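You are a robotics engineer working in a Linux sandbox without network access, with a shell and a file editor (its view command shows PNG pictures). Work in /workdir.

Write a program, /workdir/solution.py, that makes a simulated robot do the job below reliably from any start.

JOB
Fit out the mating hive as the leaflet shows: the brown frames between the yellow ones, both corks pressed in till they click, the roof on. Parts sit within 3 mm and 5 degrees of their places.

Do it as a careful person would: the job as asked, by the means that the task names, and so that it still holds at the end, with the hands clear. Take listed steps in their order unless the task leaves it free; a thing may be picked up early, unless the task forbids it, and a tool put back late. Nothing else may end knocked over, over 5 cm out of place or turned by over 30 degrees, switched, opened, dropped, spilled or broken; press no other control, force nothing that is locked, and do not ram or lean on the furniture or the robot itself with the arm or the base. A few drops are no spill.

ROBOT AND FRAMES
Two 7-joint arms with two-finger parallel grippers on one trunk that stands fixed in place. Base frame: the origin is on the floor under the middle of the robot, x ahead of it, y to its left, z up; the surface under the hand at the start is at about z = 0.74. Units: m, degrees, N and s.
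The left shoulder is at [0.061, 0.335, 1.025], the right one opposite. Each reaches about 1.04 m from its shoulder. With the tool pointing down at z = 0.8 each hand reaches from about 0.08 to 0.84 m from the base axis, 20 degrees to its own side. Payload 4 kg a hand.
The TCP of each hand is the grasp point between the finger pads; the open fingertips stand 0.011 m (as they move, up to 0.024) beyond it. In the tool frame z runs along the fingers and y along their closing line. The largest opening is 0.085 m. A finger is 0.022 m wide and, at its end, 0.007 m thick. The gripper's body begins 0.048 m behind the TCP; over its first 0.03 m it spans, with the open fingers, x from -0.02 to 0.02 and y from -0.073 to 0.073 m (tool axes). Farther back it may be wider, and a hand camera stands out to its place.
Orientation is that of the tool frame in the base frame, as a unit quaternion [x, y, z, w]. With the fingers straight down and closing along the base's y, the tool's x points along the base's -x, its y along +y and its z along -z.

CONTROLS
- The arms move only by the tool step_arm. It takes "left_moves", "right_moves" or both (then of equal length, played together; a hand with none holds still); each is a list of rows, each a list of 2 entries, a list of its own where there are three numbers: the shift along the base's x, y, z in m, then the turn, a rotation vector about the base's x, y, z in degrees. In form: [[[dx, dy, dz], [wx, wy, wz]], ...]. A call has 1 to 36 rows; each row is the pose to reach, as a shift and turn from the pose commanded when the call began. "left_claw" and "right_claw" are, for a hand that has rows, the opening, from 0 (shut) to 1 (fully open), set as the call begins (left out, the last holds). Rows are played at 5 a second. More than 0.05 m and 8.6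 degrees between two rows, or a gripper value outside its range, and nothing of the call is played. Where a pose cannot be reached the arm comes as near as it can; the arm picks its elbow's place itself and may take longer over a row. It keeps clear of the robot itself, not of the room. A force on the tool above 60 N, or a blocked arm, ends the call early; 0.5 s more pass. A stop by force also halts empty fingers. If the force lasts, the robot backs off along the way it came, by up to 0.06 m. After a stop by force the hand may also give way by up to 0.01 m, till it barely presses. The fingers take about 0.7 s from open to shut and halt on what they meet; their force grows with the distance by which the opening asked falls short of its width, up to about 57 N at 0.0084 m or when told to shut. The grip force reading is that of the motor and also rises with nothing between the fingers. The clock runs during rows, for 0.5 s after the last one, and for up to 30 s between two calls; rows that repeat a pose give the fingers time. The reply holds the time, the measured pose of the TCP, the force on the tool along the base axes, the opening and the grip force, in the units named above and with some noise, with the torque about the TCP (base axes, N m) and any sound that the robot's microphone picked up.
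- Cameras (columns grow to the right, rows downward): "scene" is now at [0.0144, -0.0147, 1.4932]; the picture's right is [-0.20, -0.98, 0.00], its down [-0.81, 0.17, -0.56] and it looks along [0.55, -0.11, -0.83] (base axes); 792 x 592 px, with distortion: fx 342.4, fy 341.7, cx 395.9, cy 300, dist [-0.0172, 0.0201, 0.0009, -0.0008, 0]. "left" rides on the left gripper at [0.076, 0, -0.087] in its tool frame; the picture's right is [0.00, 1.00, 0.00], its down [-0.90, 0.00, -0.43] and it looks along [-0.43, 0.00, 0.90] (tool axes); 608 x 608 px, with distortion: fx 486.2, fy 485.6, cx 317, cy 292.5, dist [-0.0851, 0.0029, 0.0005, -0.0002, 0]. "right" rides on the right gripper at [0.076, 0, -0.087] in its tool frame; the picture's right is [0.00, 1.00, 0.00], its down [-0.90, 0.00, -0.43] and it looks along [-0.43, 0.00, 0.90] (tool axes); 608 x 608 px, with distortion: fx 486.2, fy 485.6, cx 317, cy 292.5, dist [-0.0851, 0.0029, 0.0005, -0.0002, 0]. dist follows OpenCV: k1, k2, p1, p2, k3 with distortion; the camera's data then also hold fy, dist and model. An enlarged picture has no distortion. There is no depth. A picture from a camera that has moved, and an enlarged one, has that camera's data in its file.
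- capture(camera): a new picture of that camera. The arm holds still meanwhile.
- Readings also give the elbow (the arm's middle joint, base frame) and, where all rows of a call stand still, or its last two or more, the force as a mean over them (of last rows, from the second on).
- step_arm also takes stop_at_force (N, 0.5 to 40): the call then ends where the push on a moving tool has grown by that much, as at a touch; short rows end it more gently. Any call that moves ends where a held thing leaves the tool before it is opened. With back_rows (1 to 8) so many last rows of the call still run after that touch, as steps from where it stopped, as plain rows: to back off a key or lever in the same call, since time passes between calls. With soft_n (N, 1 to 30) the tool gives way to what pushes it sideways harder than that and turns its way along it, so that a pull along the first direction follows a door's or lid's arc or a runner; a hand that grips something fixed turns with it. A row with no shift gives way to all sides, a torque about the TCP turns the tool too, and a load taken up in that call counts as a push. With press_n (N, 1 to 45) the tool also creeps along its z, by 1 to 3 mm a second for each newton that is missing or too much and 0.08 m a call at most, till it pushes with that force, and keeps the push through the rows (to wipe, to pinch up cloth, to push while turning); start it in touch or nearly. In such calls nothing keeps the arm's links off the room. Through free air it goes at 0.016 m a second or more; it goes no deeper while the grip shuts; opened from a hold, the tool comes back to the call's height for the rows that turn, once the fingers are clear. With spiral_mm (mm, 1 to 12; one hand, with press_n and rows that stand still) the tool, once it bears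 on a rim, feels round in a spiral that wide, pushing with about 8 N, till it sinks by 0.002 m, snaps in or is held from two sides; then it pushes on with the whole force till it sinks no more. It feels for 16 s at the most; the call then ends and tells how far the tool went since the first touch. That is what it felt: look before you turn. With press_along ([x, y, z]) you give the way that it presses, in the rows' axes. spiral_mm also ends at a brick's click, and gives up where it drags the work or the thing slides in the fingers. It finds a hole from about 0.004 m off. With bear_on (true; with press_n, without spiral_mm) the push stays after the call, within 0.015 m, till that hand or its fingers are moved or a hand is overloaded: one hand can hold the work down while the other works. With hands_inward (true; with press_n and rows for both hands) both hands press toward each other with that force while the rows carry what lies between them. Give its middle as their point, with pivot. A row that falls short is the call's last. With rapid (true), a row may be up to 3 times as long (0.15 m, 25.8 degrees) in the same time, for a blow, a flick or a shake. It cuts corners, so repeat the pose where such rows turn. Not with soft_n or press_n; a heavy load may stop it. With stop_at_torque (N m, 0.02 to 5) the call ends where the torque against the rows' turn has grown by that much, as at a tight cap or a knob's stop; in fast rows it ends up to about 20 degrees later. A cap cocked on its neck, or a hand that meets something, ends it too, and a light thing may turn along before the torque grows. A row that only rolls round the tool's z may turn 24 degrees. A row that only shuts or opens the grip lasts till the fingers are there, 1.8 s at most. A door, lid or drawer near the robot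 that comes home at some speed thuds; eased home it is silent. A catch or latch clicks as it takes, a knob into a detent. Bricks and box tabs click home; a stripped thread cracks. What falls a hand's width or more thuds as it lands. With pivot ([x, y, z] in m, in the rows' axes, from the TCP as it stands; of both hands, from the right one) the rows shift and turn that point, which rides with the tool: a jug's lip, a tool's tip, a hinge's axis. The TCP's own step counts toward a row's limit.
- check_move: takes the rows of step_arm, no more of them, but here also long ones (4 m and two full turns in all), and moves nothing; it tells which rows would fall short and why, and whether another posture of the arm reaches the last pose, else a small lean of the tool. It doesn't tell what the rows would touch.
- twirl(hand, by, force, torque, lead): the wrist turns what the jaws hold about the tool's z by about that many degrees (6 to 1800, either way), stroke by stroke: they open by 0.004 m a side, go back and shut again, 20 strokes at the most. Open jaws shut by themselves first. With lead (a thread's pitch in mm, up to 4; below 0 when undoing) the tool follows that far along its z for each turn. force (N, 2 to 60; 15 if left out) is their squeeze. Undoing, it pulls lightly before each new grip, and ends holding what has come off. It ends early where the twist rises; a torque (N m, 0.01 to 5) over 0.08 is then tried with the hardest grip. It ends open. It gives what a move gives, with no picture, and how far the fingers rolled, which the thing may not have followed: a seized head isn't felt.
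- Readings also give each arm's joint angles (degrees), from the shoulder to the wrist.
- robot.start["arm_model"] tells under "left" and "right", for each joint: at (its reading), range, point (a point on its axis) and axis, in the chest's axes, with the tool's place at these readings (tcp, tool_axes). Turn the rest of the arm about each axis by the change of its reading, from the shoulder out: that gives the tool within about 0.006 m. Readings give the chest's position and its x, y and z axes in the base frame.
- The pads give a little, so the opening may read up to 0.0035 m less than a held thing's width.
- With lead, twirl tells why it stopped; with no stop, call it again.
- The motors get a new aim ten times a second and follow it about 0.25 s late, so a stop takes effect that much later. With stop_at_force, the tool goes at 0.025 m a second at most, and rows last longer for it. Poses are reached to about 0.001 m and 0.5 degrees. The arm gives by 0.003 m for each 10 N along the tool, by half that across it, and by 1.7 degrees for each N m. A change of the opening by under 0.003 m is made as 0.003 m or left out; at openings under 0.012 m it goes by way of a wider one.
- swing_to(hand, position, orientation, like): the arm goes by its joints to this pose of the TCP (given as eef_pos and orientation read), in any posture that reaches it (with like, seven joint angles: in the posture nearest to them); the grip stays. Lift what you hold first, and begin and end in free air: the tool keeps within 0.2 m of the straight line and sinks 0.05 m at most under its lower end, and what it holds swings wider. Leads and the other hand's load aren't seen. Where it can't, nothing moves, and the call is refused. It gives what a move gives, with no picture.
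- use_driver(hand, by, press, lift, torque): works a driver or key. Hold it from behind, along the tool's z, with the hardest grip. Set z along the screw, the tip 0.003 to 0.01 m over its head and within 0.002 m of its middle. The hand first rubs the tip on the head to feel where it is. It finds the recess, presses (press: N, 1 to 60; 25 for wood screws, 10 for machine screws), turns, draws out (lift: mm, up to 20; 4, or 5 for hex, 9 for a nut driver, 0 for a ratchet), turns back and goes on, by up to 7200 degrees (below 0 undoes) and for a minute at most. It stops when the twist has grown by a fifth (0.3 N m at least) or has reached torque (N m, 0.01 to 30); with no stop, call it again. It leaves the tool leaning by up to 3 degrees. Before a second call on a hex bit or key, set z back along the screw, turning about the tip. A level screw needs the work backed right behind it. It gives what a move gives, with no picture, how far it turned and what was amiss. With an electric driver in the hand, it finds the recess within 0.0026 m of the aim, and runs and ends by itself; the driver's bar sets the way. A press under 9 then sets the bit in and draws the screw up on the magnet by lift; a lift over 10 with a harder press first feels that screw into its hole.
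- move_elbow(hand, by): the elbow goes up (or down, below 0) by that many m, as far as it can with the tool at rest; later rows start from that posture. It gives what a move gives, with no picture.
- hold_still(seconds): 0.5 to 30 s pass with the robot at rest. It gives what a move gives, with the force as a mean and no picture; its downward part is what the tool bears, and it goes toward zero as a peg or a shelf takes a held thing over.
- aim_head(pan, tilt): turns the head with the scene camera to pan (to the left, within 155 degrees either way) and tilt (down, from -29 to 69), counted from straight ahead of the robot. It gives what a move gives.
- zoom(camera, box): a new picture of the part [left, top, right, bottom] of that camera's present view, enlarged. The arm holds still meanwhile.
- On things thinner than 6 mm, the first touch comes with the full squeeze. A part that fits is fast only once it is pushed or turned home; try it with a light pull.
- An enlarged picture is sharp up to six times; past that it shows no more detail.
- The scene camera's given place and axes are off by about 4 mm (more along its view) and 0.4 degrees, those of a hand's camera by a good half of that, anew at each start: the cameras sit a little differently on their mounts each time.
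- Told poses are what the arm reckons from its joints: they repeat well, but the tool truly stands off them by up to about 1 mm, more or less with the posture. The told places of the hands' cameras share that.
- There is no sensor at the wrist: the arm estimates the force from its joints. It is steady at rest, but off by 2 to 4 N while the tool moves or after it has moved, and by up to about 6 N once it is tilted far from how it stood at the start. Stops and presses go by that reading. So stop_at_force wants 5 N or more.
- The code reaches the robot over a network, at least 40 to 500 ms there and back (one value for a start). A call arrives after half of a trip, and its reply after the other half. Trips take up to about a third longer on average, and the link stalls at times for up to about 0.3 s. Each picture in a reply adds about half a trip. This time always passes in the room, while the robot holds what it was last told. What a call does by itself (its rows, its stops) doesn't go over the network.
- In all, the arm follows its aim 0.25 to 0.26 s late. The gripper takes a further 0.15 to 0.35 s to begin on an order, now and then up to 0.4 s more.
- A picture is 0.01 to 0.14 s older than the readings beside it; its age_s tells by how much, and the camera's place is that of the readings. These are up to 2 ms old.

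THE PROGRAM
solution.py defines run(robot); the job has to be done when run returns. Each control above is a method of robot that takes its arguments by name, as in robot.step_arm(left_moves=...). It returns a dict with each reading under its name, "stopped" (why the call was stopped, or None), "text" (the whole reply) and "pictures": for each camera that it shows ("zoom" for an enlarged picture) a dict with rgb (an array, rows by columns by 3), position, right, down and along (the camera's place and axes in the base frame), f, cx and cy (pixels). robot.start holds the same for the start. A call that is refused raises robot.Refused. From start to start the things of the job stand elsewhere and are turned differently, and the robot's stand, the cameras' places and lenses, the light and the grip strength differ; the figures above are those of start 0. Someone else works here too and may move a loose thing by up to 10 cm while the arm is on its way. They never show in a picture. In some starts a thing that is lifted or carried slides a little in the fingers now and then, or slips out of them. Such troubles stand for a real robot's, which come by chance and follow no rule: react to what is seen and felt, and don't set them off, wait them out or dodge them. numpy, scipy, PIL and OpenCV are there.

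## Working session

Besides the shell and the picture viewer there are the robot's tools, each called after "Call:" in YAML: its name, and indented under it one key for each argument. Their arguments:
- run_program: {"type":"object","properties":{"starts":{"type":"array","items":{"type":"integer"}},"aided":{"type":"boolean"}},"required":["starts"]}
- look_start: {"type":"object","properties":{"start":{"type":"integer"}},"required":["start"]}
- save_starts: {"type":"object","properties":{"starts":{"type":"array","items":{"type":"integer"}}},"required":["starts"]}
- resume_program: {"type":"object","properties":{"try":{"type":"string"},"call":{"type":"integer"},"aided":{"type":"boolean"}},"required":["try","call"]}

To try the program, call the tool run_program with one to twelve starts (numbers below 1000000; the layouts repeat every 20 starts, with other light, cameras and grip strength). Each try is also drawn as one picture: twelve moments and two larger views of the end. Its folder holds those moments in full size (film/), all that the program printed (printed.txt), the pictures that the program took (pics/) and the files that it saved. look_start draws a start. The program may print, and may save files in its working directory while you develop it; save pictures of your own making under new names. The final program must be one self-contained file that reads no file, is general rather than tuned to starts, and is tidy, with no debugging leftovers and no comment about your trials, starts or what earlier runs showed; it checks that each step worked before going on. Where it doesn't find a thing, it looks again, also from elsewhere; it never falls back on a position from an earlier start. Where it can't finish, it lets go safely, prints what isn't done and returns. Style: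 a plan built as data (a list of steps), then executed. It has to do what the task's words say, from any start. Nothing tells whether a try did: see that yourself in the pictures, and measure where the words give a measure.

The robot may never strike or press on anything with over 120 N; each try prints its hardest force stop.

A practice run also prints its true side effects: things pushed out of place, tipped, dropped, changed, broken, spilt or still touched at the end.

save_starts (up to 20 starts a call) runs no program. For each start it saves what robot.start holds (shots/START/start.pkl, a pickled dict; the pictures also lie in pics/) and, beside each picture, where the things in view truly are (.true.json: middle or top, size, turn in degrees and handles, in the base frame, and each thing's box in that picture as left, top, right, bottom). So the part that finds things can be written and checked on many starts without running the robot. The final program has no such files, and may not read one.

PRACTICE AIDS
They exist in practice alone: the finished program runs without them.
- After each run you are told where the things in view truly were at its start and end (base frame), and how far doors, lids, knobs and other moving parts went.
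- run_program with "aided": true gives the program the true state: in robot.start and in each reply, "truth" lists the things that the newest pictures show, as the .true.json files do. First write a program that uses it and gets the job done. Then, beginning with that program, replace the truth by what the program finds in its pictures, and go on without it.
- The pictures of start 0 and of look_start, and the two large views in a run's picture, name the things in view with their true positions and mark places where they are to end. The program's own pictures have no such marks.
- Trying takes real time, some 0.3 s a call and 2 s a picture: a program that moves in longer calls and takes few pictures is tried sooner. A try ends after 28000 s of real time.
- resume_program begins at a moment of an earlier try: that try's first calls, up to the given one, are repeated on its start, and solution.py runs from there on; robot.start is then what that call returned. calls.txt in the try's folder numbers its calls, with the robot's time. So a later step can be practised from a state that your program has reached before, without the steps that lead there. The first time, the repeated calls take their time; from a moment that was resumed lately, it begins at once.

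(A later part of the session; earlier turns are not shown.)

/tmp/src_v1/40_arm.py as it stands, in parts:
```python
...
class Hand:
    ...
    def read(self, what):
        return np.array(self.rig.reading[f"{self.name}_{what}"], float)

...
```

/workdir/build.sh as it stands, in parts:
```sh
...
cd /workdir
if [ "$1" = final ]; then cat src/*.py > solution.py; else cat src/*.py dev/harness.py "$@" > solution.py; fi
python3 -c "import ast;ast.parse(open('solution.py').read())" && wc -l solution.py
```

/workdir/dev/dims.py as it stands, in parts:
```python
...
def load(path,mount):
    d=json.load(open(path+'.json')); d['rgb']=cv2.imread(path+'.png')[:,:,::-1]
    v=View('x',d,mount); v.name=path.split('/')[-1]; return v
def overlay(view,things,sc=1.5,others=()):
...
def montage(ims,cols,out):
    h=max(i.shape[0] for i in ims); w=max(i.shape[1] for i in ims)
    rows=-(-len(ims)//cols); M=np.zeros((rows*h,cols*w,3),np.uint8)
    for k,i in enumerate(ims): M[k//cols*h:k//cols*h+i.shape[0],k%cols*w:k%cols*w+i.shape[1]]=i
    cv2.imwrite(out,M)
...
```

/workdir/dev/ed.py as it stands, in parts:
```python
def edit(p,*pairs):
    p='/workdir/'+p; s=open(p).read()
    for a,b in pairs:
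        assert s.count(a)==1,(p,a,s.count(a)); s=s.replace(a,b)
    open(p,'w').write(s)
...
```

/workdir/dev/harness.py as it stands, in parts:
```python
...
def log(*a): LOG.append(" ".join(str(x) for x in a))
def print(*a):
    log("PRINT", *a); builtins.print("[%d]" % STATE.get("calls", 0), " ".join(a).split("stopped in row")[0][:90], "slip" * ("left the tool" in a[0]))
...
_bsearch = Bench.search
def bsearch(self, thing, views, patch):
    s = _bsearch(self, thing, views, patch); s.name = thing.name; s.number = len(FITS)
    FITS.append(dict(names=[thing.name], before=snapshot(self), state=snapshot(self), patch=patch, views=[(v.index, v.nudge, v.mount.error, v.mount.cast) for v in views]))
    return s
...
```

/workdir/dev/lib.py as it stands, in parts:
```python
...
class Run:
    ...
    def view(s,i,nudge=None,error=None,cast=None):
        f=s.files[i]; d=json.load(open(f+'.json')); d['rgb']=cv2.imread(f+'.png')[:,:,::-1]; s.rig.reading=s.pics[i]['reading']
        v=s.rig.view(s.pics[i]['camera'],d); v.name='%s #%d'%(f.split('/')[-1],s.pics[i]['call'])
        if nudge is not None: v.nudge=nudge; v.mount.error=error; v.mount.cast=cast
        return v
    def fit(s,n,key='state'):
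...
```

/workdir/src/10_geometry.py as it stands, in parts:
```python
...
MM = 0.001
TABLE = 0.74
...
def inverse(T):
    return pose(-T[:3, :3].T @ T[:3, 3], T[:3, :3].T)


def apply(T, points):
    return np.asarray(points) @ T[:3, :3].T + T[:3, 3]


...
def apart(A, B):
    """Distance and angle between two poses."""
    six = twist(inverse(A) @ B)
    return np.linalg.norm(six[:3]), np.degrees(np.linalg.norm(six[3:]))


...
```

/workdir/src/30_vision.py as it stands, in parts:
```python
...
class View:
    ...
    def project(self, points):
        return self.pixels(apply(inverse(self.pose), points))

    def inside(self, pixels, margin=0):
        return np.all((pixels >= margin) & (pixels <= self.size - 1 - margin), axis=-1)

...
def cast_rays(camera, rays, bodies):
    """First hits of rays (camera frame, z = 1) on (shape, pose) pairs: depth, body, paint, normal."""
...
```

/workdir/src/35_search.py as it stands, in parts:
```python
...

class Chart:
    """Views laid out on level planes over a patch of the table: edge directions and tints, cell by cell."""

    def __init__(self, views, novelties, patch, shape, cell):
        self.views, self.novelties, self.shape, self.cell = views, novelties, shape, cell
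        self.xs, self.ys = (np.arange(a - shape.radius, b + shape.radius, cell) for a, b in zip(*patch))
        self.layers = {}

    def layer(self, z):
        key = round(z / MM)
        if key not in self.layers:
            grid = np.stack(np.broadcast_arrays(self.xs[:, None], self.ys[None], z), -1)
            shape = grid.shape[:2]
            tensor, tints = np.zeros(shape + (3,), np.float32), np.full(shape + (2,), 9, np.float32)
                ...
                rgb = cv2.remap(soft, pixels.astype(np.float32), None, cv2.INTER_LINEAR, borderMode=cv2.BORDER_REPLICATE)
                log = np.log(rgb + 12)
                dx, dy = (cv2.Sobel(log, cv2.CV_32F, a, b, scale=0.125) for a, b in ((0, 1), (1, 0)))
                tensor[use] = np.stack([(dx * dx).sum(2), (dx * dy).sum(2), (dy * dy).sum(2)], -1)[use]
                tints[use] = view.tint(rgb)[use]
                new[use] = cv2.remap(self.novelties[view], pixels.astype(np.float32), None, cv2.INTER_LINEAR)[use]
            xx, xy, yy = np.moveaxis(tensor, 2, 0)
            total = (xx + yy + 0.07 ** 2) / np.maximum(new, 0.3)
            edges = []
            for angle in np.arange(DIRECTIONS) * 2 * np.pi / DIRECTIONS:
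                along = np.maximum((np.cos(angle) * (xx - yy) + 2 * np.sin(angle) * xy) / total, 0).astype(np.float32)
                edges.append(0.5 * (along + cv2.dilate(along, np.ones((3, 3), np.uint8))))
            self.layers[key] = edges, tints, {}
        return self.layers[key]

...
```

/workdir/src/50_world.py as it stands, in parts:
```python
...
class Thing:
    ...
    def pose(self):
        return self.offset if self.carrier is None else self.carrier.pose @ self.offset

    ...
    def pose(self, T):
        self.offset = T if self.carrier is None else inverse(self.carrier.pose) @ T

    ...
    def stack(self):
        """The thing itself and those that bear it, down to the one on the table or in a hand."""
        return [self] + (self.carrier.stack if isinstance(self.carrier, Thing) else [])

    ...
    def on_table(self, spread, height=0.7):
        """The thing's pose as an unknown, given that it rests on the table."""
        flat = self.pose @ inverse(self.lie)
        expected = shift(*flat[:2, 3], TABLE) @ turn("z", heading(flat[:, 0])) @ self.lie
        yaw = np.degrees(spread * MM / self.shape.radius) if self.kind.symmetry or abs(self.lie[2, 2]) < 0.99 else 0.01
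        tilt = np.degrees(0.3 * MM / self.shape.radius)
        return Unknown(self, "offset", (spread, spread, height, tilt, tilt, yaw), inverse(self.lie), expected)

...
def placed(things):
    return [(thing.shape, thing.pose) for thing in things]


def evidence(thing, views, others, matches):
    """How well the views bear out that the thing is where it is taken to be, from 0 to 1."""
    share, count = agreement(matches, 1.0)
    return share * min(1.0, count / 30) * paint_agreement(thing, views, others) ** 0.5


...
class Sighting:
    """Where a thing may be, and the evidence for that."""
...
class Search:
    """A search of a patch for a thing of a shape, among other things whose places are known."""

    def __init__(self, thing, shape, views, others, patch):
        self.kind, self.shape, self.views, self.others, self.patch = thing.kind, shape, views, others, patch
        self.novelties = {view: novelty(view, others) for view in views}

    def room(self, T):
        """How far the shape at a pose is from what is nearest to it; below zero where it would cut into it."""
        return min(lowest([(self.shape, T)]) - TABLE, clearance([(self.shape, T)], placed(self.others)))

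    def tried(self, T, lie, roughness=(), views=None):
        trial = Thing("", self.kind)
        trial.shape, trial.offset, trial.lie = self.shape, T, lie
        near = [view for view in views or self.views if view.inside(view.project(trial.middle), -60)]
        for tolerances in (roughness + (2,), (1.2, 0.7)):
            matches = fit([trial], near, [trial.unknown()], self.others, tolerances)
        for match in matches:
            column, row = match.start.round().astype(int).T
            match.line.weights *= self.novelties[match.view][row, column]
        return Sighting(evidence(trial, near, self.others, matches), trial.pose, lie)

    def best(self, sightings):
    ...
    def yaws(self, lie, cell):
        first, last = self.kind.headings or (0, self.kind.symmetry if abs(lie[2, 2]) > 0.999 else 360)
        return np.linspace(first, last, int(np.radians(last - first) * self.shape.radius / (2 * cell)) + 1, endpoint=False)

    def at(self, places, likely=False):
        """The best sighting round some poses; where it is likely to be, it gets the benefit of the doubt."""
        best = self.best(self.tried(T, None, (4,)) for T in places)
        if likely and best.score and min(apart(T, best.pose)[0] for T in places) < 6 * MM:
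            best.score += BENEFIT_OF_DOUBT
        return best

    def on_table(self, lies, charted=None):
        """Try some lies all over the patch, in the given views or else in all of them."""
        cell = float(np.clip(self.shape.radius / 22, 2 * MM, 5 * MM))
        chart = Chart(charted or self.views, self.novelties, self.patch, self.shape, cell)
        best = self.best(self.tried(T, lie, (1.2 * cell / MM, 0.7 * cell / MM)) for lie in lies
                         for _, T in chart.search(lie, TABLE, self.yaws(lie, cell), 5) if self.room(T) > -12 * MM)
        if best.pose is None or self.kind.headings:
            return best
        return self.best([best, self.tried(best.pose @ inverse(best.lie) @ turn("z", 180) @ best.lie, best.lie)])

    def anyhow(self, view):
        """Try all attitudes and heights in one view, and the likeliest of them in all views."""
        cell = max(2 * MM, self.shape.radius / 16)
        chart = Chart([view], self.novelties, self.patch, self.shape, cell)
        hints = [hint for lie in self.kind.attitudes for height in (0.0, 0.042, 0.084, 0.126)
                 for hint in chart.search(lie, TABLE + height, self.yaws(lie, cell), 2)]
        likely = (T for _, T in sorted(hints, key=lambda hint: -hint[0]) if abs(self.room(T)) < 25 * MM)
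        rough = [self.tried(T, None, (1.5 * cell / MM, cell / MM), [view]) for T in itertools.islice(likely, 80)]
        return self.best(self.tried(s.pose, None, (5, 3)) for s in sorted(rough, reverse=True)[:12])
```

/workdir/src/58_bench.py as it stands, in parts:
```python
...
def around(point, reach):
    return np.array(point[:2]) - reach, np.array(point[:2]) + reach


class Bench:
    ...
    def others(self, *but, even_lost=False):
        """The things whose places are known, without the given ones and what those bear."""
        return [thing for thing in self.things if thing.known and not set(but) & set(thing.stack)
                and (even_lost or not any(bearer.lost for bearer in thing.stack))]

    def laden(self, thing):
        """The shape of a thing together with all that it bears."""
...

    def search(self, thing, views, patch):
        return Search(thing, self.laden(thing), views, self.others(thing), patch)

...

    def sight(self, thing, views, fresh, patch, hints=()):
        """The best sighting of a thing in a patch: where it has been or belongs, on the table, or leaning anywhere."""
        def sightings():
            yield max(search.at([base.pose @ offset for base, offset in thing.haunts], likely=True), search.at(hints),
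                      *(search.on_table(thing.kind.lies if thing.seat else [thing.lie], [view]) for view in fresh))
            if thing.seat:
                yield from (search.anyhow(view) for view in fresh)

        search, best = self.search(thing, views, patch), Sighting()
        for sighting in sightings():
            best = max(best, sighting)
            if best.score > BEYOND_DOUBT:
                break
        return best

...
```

```bash
cd /workdir && grep -h SAMPLE runs/014_start1[35]/log.txt | sed -e "s/'box.*//" | cut -c1-220; grep -h SAMPLE runs/014_start1[35]/log.txt | awk '{print $(NF-1), $NF}' | tr '\n' ' '; sed -n 1,79p dev/dims.py | grep -n "def " 
```

```text
SAMPLE entrance gate {'name': 'entrance gate', 'centre': [0.405, 0.054, 0.751], 'size': [0.05, 0.022, 0.062], 'yaw': -85.0, 'tilt': 90, 'foot_top_z': [0.74, 0.762]} 0.60 (433,-1,780)
SAMPLE queen grid {'name': 'queen grid', 'centre': [0.542, -0.078, 0.755], 'size': [0.008, 0.118, 0.11], 'yaw': 97.0, 'tilt': 89, 'foot_top_z': [0.75, 0.76]} 0.76 (525,24,780)
SAMPLE feeder {'name': 'syrup feeder', 'centre': [0.385, 0.264, 0.79], 'size': [0.044, 0.116, 0.1], 'yaw': -22.0, 'tilt': 0, 'foot_top_z': [0.74, 0.84]} 0.46 (425,217,780)
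SAMPLE float {'name': 'feeder float', 'centre': [0.653, 0.013, 0.752], 'size': [0.034, 0.052, 0.102], 'yaw': -65.0, 'tilt': 97, 'foot_top_z': [0.73, 0.775]} 0.73 (606,81,780)
SAMPLE first yellow frame {'name': 'foundation frame', 'centre': [0.583, -0.255, 0.757], 'size': [0.02, 0.13, 0.102], 'yaw': -72.0, 'tilt': 90, 'foot_top_z': [0.747, 0.767]} 0.54 (551,-141,780)
SAMPLE second yellow frame {'name': 'foundation frame', 'centre': [0.543, -0.045, 0.874], 'size': [0.02, 0.13, 0.102], 'yaw': -12.0, 'tilt': 90, 'foot_top_z': [0.863, 0.884]} 0.61 (538,-35,780)
SAMPLE crown board {'name': 'crown board', 'centre': [0.588, -0.309, 0.752], 'size': [0.229, 0.144, 0.024], 'yaw': -89.0, 'tilt': 0, 'foot_top_z': [0.74, 0.764]} 0.79 (549,-94,780)
SAMPLE first cork {'name': 'feed hole cork', 'centre': [0.267, -0.211, 0.751], 'size': [0.033, 0.033, 0.022], 'yaw': 38.0, 'tilt': 180, 'foot_top_z': [0.74, 0.762]} 0.58 (483,-150,780)
SAMPLE second cork {'name': 'feed hole cork', 'centre': [0.325, -0.124, 0.751], 'size': [0.033, 0.033, 0.022], 'yaw': 72.0, 'tilt': 0, 'foot_top_z': [0.74, 0.762]} 0.57 (343,-130,780)
SAMPLE roof {'name': 'hive roof', 'centre': [0.262, -0.155, 0.782], 'size': [0.265, 0.184, 0.083], 'yaw': -74.0, 'tilt': 177, 'foot_top_z': [0.735, 0.828]} 0.46 (503,-126,780)
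SAMPLE entrance gate {'name': 'entrance gate', 'centre': [0.369, -0.12, 0.745], 'size': [0.05, 0.022, 0.062], 'yaw': 147.0, 'tilt': 67, 'foot_top_z': [0.723, 0.767]} 0.63 (444,128,780)
SAMPLE feeder {'name': 'syrup feeder', 'centre': [0.212, 0.009, 0.79], 'size': [0.044, 0.116, 0.1], 'yaw': 92.0, 'tilt': 180, 'foot_top_z': [0.74, 0.84]} 0.60 (458,-43,780)
SAMPLE float {'name': 'feeder float', 'centre': [0.533, -0.043, 0.769], 'size': [0.034, 0.052, 0.102], 'yaw': -9.0, 'tilt': 102, 'foot_top_z': [0.733, 0.805]} 0.47 (513,-13,780)
SAMPLE first brown frame {'name': 'comb frame', 'centre': [0.513, -0.037, 0.824], 'size': [0.02, 0.13, 0.102], 'yaw': -93.0, 'tilt': 11, 'foot_top_z': [0.77, 0.877]} 0.70 (510,-17,780)
SAMPLE second brown frame {'name': 'comb frame', 'centre': [0.716, -0.011, 0.787], 'size': [0.02, 0.13, 0.102], 'yaw': 177.0, 'tilt': 144, 'foot_top_z': [0.74, 0.834]} 0.53 (534,60,780)
SAMPLE first yellow frame {'name': 'foundation frame', 'centre': [0.571, 0.196, 0.811], 'size': [0.02, 0.13, 0.102], 'yaw': -82.0, 'tilt': 0, 'foot_top_z': [0.76, 0.862]} 0.52 (569,195,780)
SAMPLE second yellow frame {'name': 'foundation frame', 'centre': [0.513, -0.155, 0.884], 'size': [0.02, 0.13, 0.102], 'yaw': 95.0, 'tilt': 136, 'foot_top_z': [0.814, 0.954]} 0.65 (508,-123,780)
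SAMPLE crown board {'name': 'crown board', 'centre': [0.631, -0.273, 0.787], 'size': [0.229, 0.144, 0.024], 'yaw': -96.0, 'tilt': 30, 'foot_top_z': [0.74, 0.834]} 0.67 (547,-242,780)
SAMPLE first cork {'name': 'feed hole cork', 'centre': [0.476, -0.009, 0.763], 'size': [0.033, 0.033, 0.022], 'yaw': 108.0, 'tilt': 180, 'foot_top_z': [0.752, 0.774]} 0.51 (518,-21,780)
SAMPLE second cork {'name': 'feed hole cork', 'centre': [0.366, -0.229, 0.756], 'size': [0.033, 0.033, 0.022], 'yaw': 109.0, 'tilt': 94, 'foot_top_z': [0.732, 0.78]} 0.52 (403,-135,780)
SAMPLE roof {'name': 'hive roof', 'centre': [0.451, -0.204, 0.867], 'size': [0.265, 0.184, 0.083], 'yaw': 78.0, 'tilt': 39, 'foot_top_z': [0.732, 1.001]} 0.63 (490,-127,780)
0.60 (433,-1,780) 0.76 (525,24,780) 0.46 (425,217,780) 0.73 (606,81,780) 0.54 (551,-141,780) 0.61 (538,-35,780) 0.79 (549,-94,780) 0.58 (483,-150,780) 0.57 (343,-130,780) 0.46 (503,-126,780) 0.63 (444,128,780) 0.60 (458,-43,780) 0.47 (513,-13,780) 0.70 (510,-17,780) 0.53 (534,60,780) 0.52 (569,195,780) 0.65 (508,-123,780) 0.67 (547,-242,780) 0.51 (518,-21,780) 0.52 (403,-135,780) 0.63 (490,-127,780) 22:def load(path,mount):
25:def overlay(view,things,sc=1.5,others=()):
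35:def montage(ims,cols,out):
41:    def __init__(s,shape,pose): s.shape=shape; s.pose=pose
42:def measure(make,P,free,thing,views,unk,others=(),tols=(1.0,0.7,0.5,0.3,0.3)):
78:def six(T):
```

```bash
cd /workdir && export OMP_NUM_THREADS=1 OPENBLAS_NUM_THREADS=1 && cat > dev/t_change.py <<'EOF'
exec(open('/workdir/dev/lib.py').read())
R=Run(sys.argv[1]); S=pickle.load(open(R.dir+'/samples.pkl','rb')); ims=[]
for k in map(int,sys.argv[2:]):
    s=S[k]; a,b=R.view(s['before']),R.view(s['after'])
    la,lb=(np.log(cv2.GaussianBlur(v.rgb,(0,0),1.0)+12) for v in (a,b))
    d=lb-la; d-=np.median(d.reshape(-1,3),0)
    m=np.linalg.norm(d,axis=2)
    print(s['name'],a.rgb.shape,np.percentile(m,[50,80,90,95]).round(3),a.focal,b.focal,a.centre,b.centre)
    ims+= [cv2.resize(b.rgb[:,:,::-1].astype(np.uint8),None,fx=.75,fy=.75,interpolation=cv2.INTER_AREA), cv2.resize(cv2.cvtColor(np.clip(m*800,0,255).astype(np.uint8),cv2.COLOR_GRAY2BGR),None,fx=.75,fy=.75,interpolation=cv2.INTER_AREA)]
montage(ims,2,'/tmp/show.png')
EOF
python3 dev/t_change.py 014_start13 1 4 7 | tail
```

```text
queen grid (588, 792, 3) [0.011 0.023 0.04  0.086] [859.9 859.9] [859.9 859.9] [449.2 272.9] [449.2 272.9]
first yellow frame (588, 792, 3) [0.01  0.021 0.035 0.099] [863.1 863.1] [863.1 863.1] [430.5 288.2] [430.5 288.2]
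first cork (588, 792, 3) [0.01  0.019 0.028 0.041] [811. 811.] [811. 811.] [252.2 255.5] [252.2 255.5]
```

View /tmp/show.png

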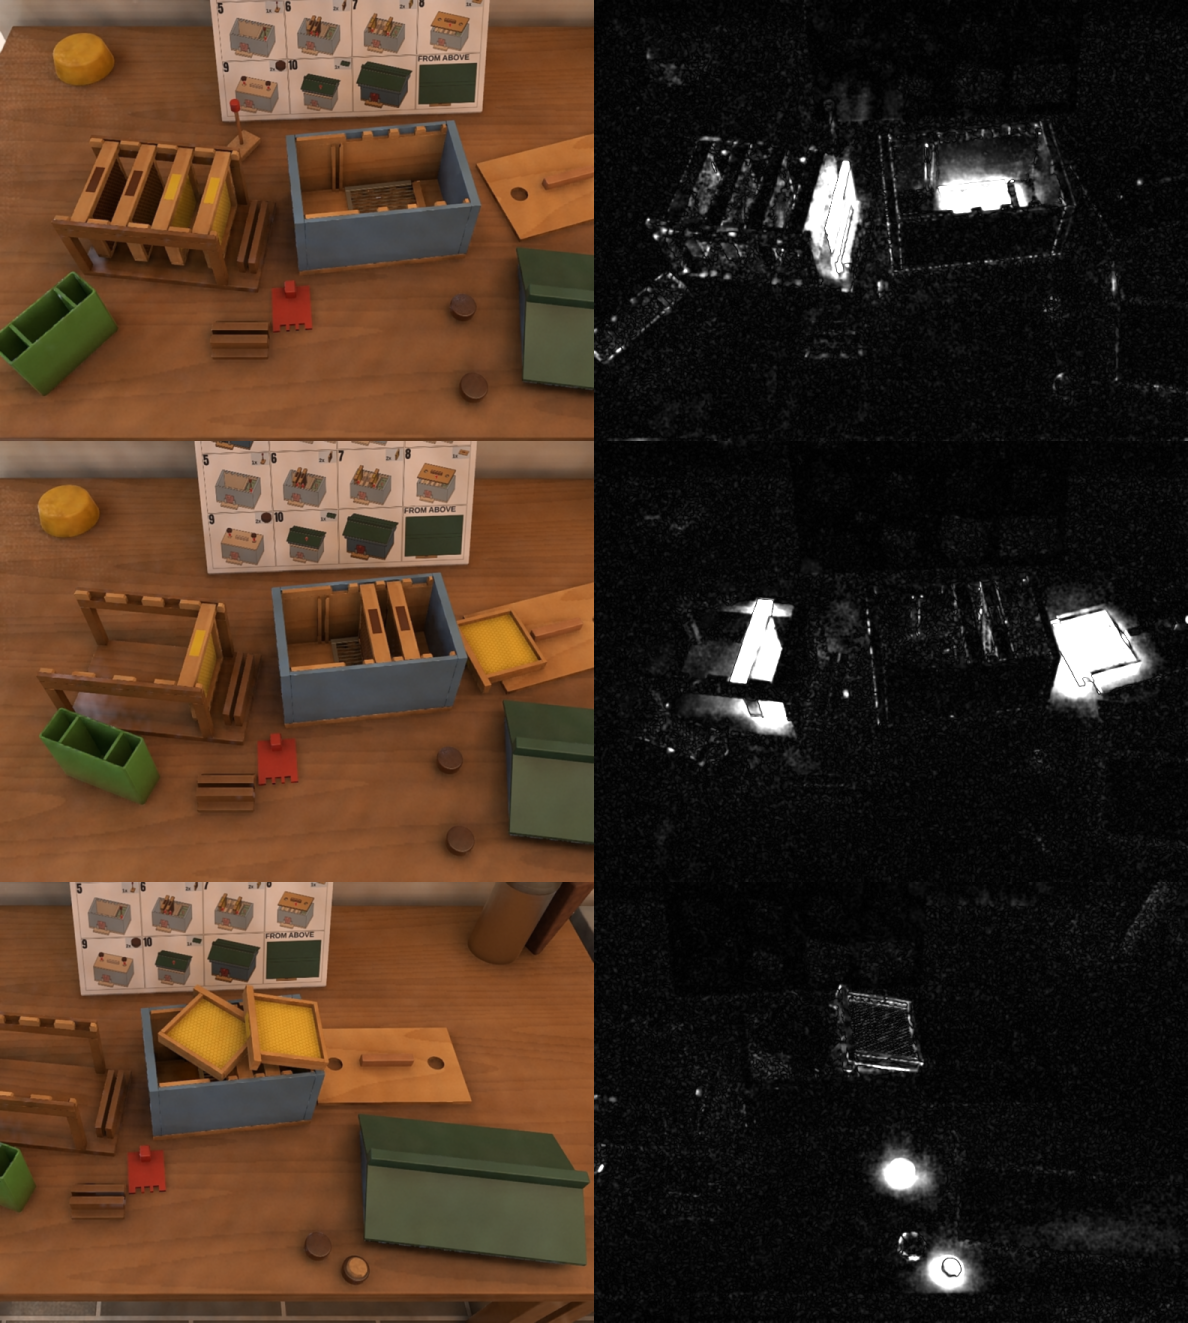

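```bash
cd /workdir && cat dev/ed.py && cat > /tmp/e.py <<'EOF'
exec(open('dev/ed.py').read())
edit('src/35_search.py',
('''class Chart:
    """Views laid out on level planes over a patch of the table: edge directions and tints, cell by cell."""

    def __init__(self, views, novelties, patch, shape, cell):
        self.views, self.novelties, self.shape, self.cell = views, novelties, shape, cell
''','''class Change:
    """What two scene pictures, one from before a thing went missing and one from after, tell of where it can be."""
    TICKS = np.linspace(-1.2, 1.2, 721)
    UNSEEN = 0.7

    def __init__(self, before, after, former, known):
        self.camera = after.pose
        rays = np.stack(np.broadcast_arrays(self.TICKS[None], self.TICKS[:, None], 1.0), -1)
        pixels = after.pixels(rays)
        ratio = np.log(after.rgb + 12) - np.log(before.rgb + 12)
        size = np.linalg.norm(cv2.GaussianBlur(ratio - np.median(ratio, axis=(0, 1)), (0, 0), 0.7), axis=2)
        changed = np.clip((size - 3 * np.median(size)) / 0.06, 0, 1)
        self.changed = cv2.dilate(cv2.remap(changed, pixels.astype(np.float32), None, cv2.INTER_LINEAR), np.ones((3, 3)))
        seen = after.inside(pixels)
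        self.depth = np.zeros(seen.shape, np.float32)
        self.depth[seen] = np.minimum(cast_rays(self.camera, rays[seen], known + before.blockers + after.blockers)[0], 9.0)
        self.depth[seen] *= cast_rays(self.camera, rays[seen], [former])[1] < 0

    def allows(self, points):
        """For each point, 1 where something has changed, 0 where nothing has, and in between where that is not seen."""
        local = apply(inverse(self.camera), points)
        steps = (local[..., :2] / local[..., 2:] - self.TICKS[0]) / (self.TICKS[1] - self.TICKS[0])
        column, row = np.moveaxis(np.clip(steps.round().astype(int), 0, len(self.TICKS) - 1), -1, 0)
        return np.where(local[..., 2] > self.depth[row, column] + 6 * MM, self.UNSEEN, self.changed[row, column])


class Chart:
    """Views laid out on level planes over a patch of the table: edge directions and tints, cell by cell."""

    def __init__(self, views, novelties, change, patch, shape, cell):
        self.views, self.novelties, self.change, self.shape, self.cell = views, novelties, change, shape, cell
'''),
('''            edges = []
            for angle''','''            allowed = self.change.allows(grid).astype(np.float32) if self.change else 1.0
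            edges = []
            for angle'''),
('''edges.append(0.5 * (along + cv2.dilate(along, np.ones((3, 3), np.uint8))))''',
 '''edges.append(0.5 * allowed * (along + cv2.dilate(along, np.ones((3, 3), np.uint8))))'''))
edit('src/50_world.py',
('''    def __init__(self, thing, shape, views, others, patch):
        self.kind, self.shape, self.views, self.others, self.patch = thing.kind, shape, views, others, patch
''','''    def __init__(self, thing, shape, views, others, patch, change):
        self.kind, self.shape, self.views, self.others = thing.kind, shape, views, others
        self.patch, self.change = patch, change
'''),
('''        return Sighting(evidence(trial, near, self.others, matches), trial.pose, lie)
''','''        score = evidence(trial, near, self.others, matches)
        if self.change:
            allowed = self.change.allows(apply(trial.pose, self.shape.skeleton))
            score *= np.minimum(allowed / Change.UNSEEN, 1).mean() ** 2
        return Sighting(score, trial.pose, lie)
'''),
('Chart(charted or self.views, self.novelties, self.patch','Chart(charted or self.views, self.novelties, self.change, self.patch'),
('Chart([view], self.novelties, self.patch','Chart([view], self.novelties, self.change, self.patch'))
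edit('src/58_bench.py',
('''    def search(self, thing, views, patch):
        return Search(thing, self.laden(thing), views, self.others(thing), patch)''',
'''    def search(self, thing, views, patch, change=None):
        return Search(thing, self.laden(thing), views, self.others(thing), patch, change)'''),
('def sight(self, thing, views, fresh, patch, hints=()):','def sight(self, thing, views, fresh, patch, change, hints=()):'),
('search, best = self.search(thing, views, patch), Sighting()','search, best = self.search(thing, views, patch, change), Sighting()'))
edit('dev/harness.py',('def bsearch(self, thing, views, patch):\n    s = _bsearch(self, thing, views, patch)','def bsearch(self, thing, views, patch, change=None):\n    s = _bsearch(self, thing, views, patch, change)'))
EOF
python3 /tmp/e.py
cat > dev/t_find.py <<'EOF'
# t_find.py RUN[:i,j] ... : replay the search for fallen parts
exec(open('/workdir/dev/lib.py').read())
def samples(args):
    for a in args:
        name,_,ks=a.partition(':'); R=Run(name); S=pickle.load(open(R.dir+'/samples.pkl','rb'))
        for k in (map(int,ks.split(',')) if ks else range(len(S))):
            s=S[k]; b,(t,),V=R.fit(s['fit']); cam=R.fits[s['fit']]['views'][0]
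            before,after=(R.view(s[w],np.eye(4),cam[2],cam[3]) for w in ('before','after'))
            t.carrier=None; t.offset=s['old']; t.lost=True; t.seat=True; t.haunts=[(NS(pose=T),np.eye(4)) for T in s['haunts']]
            yield f'{name[-7:]}:{k}',s,b,t,V,before,after
def off(t,T,true):
    if T is None or true is None: return 999,999
    d=np.linalg.norm(apply(T,t.shape.middle)-apply(true,t.shape.middle))/MM
    a=min(apart(T@k,true)[1] for k in t.kind.turns) if t.kind.symmetry else np.degrees(np.arccos(np.clip(T[:3,2]@true[:3,2],-1,1)))
    return d,a
if __name__=='__main__' and 't_find' in sys.argv[0]:
  for tag,s,b,t,V,before,after in samples(sys.argv[1:]):
    t0=time.process_time(); ch=Change(before,after,(t.shape,s['old']),placed(b.others(t))); t1=time.process_time()
    tr=b.search(t,V[:2],None,ch).tried(s['pose'],None)
    a=b.sight(t,V[:2],V[:2],around(s['guess'],0.25),ch); t2=time.process_time(); da=off(t,a.pose,s['pose'])
    line='%s %-19s true %.2f allowed %.2f (%.1fs) | first %.2f off %3.0f/%3.0f %3.0fs'%(tag,t.name,tr.score,np.minimum(ch.allows(apply(s['pose'],t.shape.skeleton))/Change.UNSEEN,1).mean(),t1-t0,a.score,*da,t2-t1)
    if da[0]<60:
        c=b.sight(t,V[:3],V[2:3],around(apply(a.pose,t.shape.middle),0.04),ch,[a.pose]); dc=off(t,c.pose,s['pose'])
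        line+=' | second %.2f off %3.0f/%3.0f %3.0fs %s'%(c.score,*dc,time.process_time()-t2,'OK' if dc[0]<3 and dc[1]<5 else 'BAD')
    else: line+=' MISSED'
    print(line,flush=True)
EOF
export OMP_NUM_THREADS=1 OPENBLAS_NUM_THREADS=1
(timeout 560 python3 dev/t_find.py 014_start13 > /tmp/a.txt 2>&1 &) ; timeout 560 python3 dev/t_find.py 014_start15 > /tmp/b.txt 2>&1; sleep 5; tail -n 12 /tmp/a.txt /tmp/b.txt | cut -c1-150
```

```text
def edit(p,*pairs):
    p='/workdir/'+p; s=open(p).read()
    for a,b in pairs:
        assert s.count(a)==1,(p,a,s.count(a)); s=s.replace(a,b)
    open(p,'w').write(s)
def between(p,a,b,new):
    p='/workdir/'+p; s=open(p).read(); assert s.count(a)==1,(a,s.count(a)); i=s.index(a); j=s.index(b,i) if b else len(s)
    open(p,'w').write(s[:i]+new+s[j:])
==> /tmp/a.txt <==
start13:0 entrance gate       true 0.62 allowed 1.00 (0.2s) | first 0.61 off   1/  1   7s | second 0.56 off   0/  1   4s OK
start13:1 queen grid          true 0.82 allowed 1.00 (0.2s) | first 0.58 off  35/ 37  46s | second 0.57 off  33/ 36   4s BAD
start13:2 feeder              true 0.42 allowed 1.00 (0.2s) | first 0.41 off   1/  0  65s | second 0.47 off   1/  0  21s OK
start13:3 float               true 0.76 allowed 1.00 (0.2s) | first 0.74 off   1/  1   5s | second 0.74 off   1/  1   4s OK
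start13:4 first yellow frame  true 0.50 allowed 1.00 (0.2s) | first 0.50 off   0/  0  59s | second 0.53 off   0/  0  21s OK
start13:5 second yellow frame true 0.65 allowed 1.00 (0.2s) | first 0.65 off   0/  0  28s | second 0.64 off   0/  0   4s OK
start13:6 crown board         true 0.73 allowed 1.00 (0.2s) | first 0.47 off  29/  5  48s | second 0.28 off  34/  3  20s BAD
start13:7 first cork          true 0.64 allowed 1.00 (0.2s) | first 0.62 off   2/  1   4s | second 0.57 off   2/  1   2s OK
start13:8 second cork         true 0.62 allowed 1.00 (0.2s) | first 0.63 off   1/  4   4s | second 0.58 off   0/  4   2s OK
start13:9 roof                true 0.47 allowed 1.00 (0.2s) | first 0.22 off  32/149  62s | second 0.17 off  19/ 28  32s BAD

==> /tmp/b.txt <==
start15:0 entrance gate       true 0.60 allowed 1.00 (0.2s) | first 0.60 off   0/  1   7s | second 0.61 off   0/  1   3s OK
start15:1 feeder              true 0.53 allowed 1.00 (0.2s) | first 0.50 off   2/  0  58s | second 0.62 off   1/  1   4s OK
start15:2 float               true 0.49 allowed 1.00 (0.2s) | first 0.36 off   9/ 14  71s | second 0.48 off   1/  0  19s OK
start15:3 first brown frame   true 0.68 allowed 1.00 (0.2s) | first 0.68 off   0/  0  33s | second 0.71 off   0/  0   4s OK
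start15:4 second brown frame  true 0.58 allowed 1.00 (0.2s) | first 0.67 off 213/150   6s MISSED
start15:5 first yellow frame  true 0.42 allowed 0.92 (0.2s) | first 0.42 off   1/  1  57s | second 0.42 off   0/  0  18s OK
start15:6 second yellow frame true 0.63 allowed 1.00 (0.2s) | first 0.60 off  82/ 46  44s MISSED
start15:7 crown board         true 0.67 allowed 1.00 (0.2s) | first 0.67 off   1/  0  44s | second 0.66 off   0/  0   3s OK
start15:8 first cork          true 0.20 allowed 1.00 (0.2s) | first 0.23 off 109/179  25s MISSED
start15:9 second cork         true 0.54 allowed 1.00 (0.2s) | first 0.53 off   1/  1  21s | second 0.51 off   1/  2   7s OK
start15:10 roof                true 0.65 allowed 1.00 (0.2s) | first 0.65 off   0/  0  43s | second 0.66 off   0/  0   6s OK
```

```bash
cd /workdir && cat > dev/t_find_show.py <<'EOF'
exec(open('/workdir/dev/t_find.py').read().split("if __name__")[0])
ims=[]
for tag,s,b,t,V,before,after in samples(sys.argv[2:]):
    t.offset=s['pose']
    for v in V[:int(sys.argv[1])]:
        c=v.project(t.middle); r=1.5*max(t.shape.radius,0.05)*v.focal[0]/np.linalg.norm(t.middle-v.pose[:3,3]); sc=330/(2*r)
        im=overlay(v,[t],sc); M=np.float32([[1,0,-(c[0]-r)*sc],[0,1,-(c[1]-r)*sc]]); im=cv2.warpAffine(im,M,(330,330)); cv2.putText(im,tag,(4,14),0,0.5,(0,255,255),1); ims.append(im)
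montage(ims,4,'/tmp/show.png')
EOF
export OMP_NUM_THREADS=1 OPENBLAS_NUM_THREADS=1; python3 dev/t_find_show.py 2 014_start13:1,6,9 014_start15:4,6,8 2>&1 | tail -5
```

```text
(no output)
```

View /tmp/show.png

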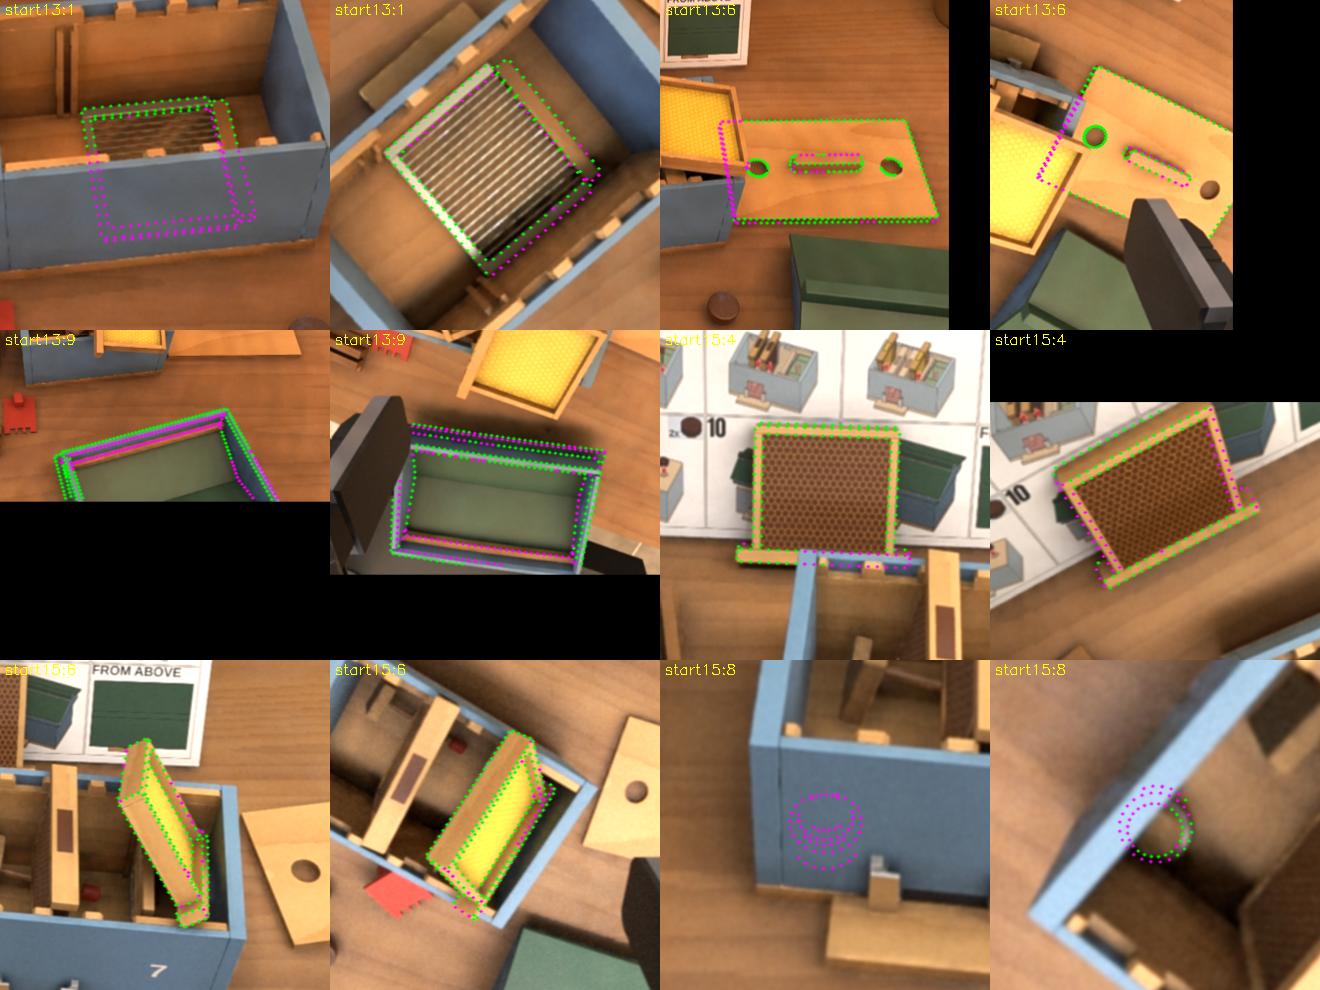

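```bash
cd /workdir && cat > dev/t_rank.py <<'EOF'
exec(open('/workdir/dev/t_find.py').read().split("if __name__")[0])
for tag,s,b,t,V,before,after in samples(sys.argv[1:]):
    ch=Change(before,after,(t.shape,s['old']),placed(b.others(t))); true=s['pose']; mid=apply(true,t.shape.middle)
    S=b.search(t,V[:2],around(s['guess'],0.25),ch)
    a=S.at([T for T in s['haunts']],True); print(tag,t.name,'haunts %.2f'%a.score,np.round(off(t,a.pose,true)), 'room true %.1f'%(S.room(true)/MM))
    for v in V[:2]:
        t0=time.process_time(); a=S.on_table(t.kind.lies,[v]); print('  table %.2f'%a.score,np.round(off(t,a.pose,true)),'%.0fs'%(time.process_time()-t0)); t0=time.process_time()
        cell=max(2*MM,t.shape.radius/16); chart=Chart([v],S.novelties,ch,S.patch,t.shape,cell)
        H=sorted([h for lie in t.kind.attitudes for height in (0.0,0.042,0.084,0.126) for h in chart.search(lie,TABLE+height,S.yaws(lie,cell),2)],key=lambda h:-h[0])
        near=[(i,round(float(sc),2),np.round(off(t,T,true)).tolist(),round(S.room(T)/MM)) for i,(sc,T) in enumerate(H) if off(t,T,true)[0]<35 and off(t,T,true)[1]<16]
        print('  ',v.camera,len(H),'top',np.round([H[i][0] for i in (0,10,40,80) if i<len(H)],2),near[:3],'%.0fs'%(time.process_time()-t0))
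EOF
export OMP_NUM_THREADS=1 OPENBLAS_NUM_THREADS=1
(python3 dev/t_rank.py 014_start13:1,6,9 > /tmp/a.txt 2>&1 &) ; python3 dev/t_rank.py 014_start15:2,4,6 > /tmp/b.txt 2>&1; sleep 15; tail -n 16 /tmp/a.txt /tmp/b.txt | cut -c1-200
```

```text
==> /tmp/a.txt <==
start13:1 queen grid haunts 0.35 [82. 89.] room true -2.0
  table 0.00 [999 999] 3s
   scene 880 top [0.69 0.66 0.63 0.61] [] 15s
  table 0.00 [999 999] 2s
   left 880 top [0.84 0.72 0.69 0.66] [(214, 0.6, [7.0, 15.0], -6)] 13s
start13:6 crown board haunts 0.00 [999 999] room true -6.5
  table 0.11 [128.  90.] 3s
   scene 880 top [0.63 0.58 0.53 0.5 ] [(4, 0.59, [1.0, 1.0], -7), (27, 0.54, [25.0, 12.0], -4), (32, 0.54, [34.0, 14.0], 0)] 15s
  table 0.00 [999 999] 3s
   right 880 top [0.69 0.58 0.5  0.44] [(189, 0.41, [9.0, 6.0], -6), (266, 0.39, [21.0, 12.0], -5), (285, 0.38, [34.0, 14.0], 0)] 14s
start13:9 roof haunts 0.00 [999 999] room true -7.4
  table 0.00 [999 999] 3s
   scene 227 top [0.28 0.25 0.21 0.19] [] 17s
  table 0.11 [11. 34.] 6s
   right 550 top [0.45 0.41 0.36 0.33] [(1, 0.44, [14.0, 6.0], -2), (59, 0.35, [25.0, 4.0], -2)] 17s

==> /tmp/b.txt <==
start15:2 float haunts 0.00 [999 999] room true -2.3
  table 0.00 [999 999] 3s
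   scene 871 top [0.72 0.66 0.57 0.52] [(43, 0.57, [14.0, 2.0], -6), (81, 0.52, [9.0, 15.0], -6), (347, 0.33, [12.0, 16.0], -6)] 22s
  table 0.00 [999 999] 3s
   right 872 top [0.65 0.5  0.42 0.38] [(9, 0.51, [11.0, 2.0], -6), (13, 0.5, [9.0, 14.0], -6), (85, 0.37, [4.0, 16.0], -6)] 22s
start15:4 second brown frame haunts 0.67 [213. 150.] room true -1.7
  table 0.36 [ 53. 102.] 2s
   scene 864 top [0.67 0.61 0.59 0.58] [(11, 0.61, [5.0, 9.0], -2), (18, 0.6, [7.0, 13.0], -2), (22, 0.6, [4.0, 13.0], -2)] 19s
  table 0.35 [ 42. 127.] 2s
   left 864 top [0.69 0.66 0.62 0.61] [(67, 0.61, [4.0, 8.0], -2), (263, 0.54, [15.0, 16.0], 0), (274, 0.54, [10.0, 10.0], -2)] 19s
start15:6 second yellow frame haunts 0.00 [999 999] room true -1.3
  table 0.00 [999 999] 2s
   scene 863 top [0.58 0.54 0.49 0.47] [(181, 0.42, [26.0, 15.0], 1), (215, 0.41, [27.0, 15.0], -3), (246, 0.39, [20.0, 14.0], -4)] 18s
  table 0.00 [999 999] 2s
   right 861 top [0.64 0.57 0.52 0.47] [(122, 0.41, [11.0, 14.0], -2), (125, 0.4, [34.0, 14.0], -3), (135, 0.4, [25.0, 13.0], -4)] 18s
```

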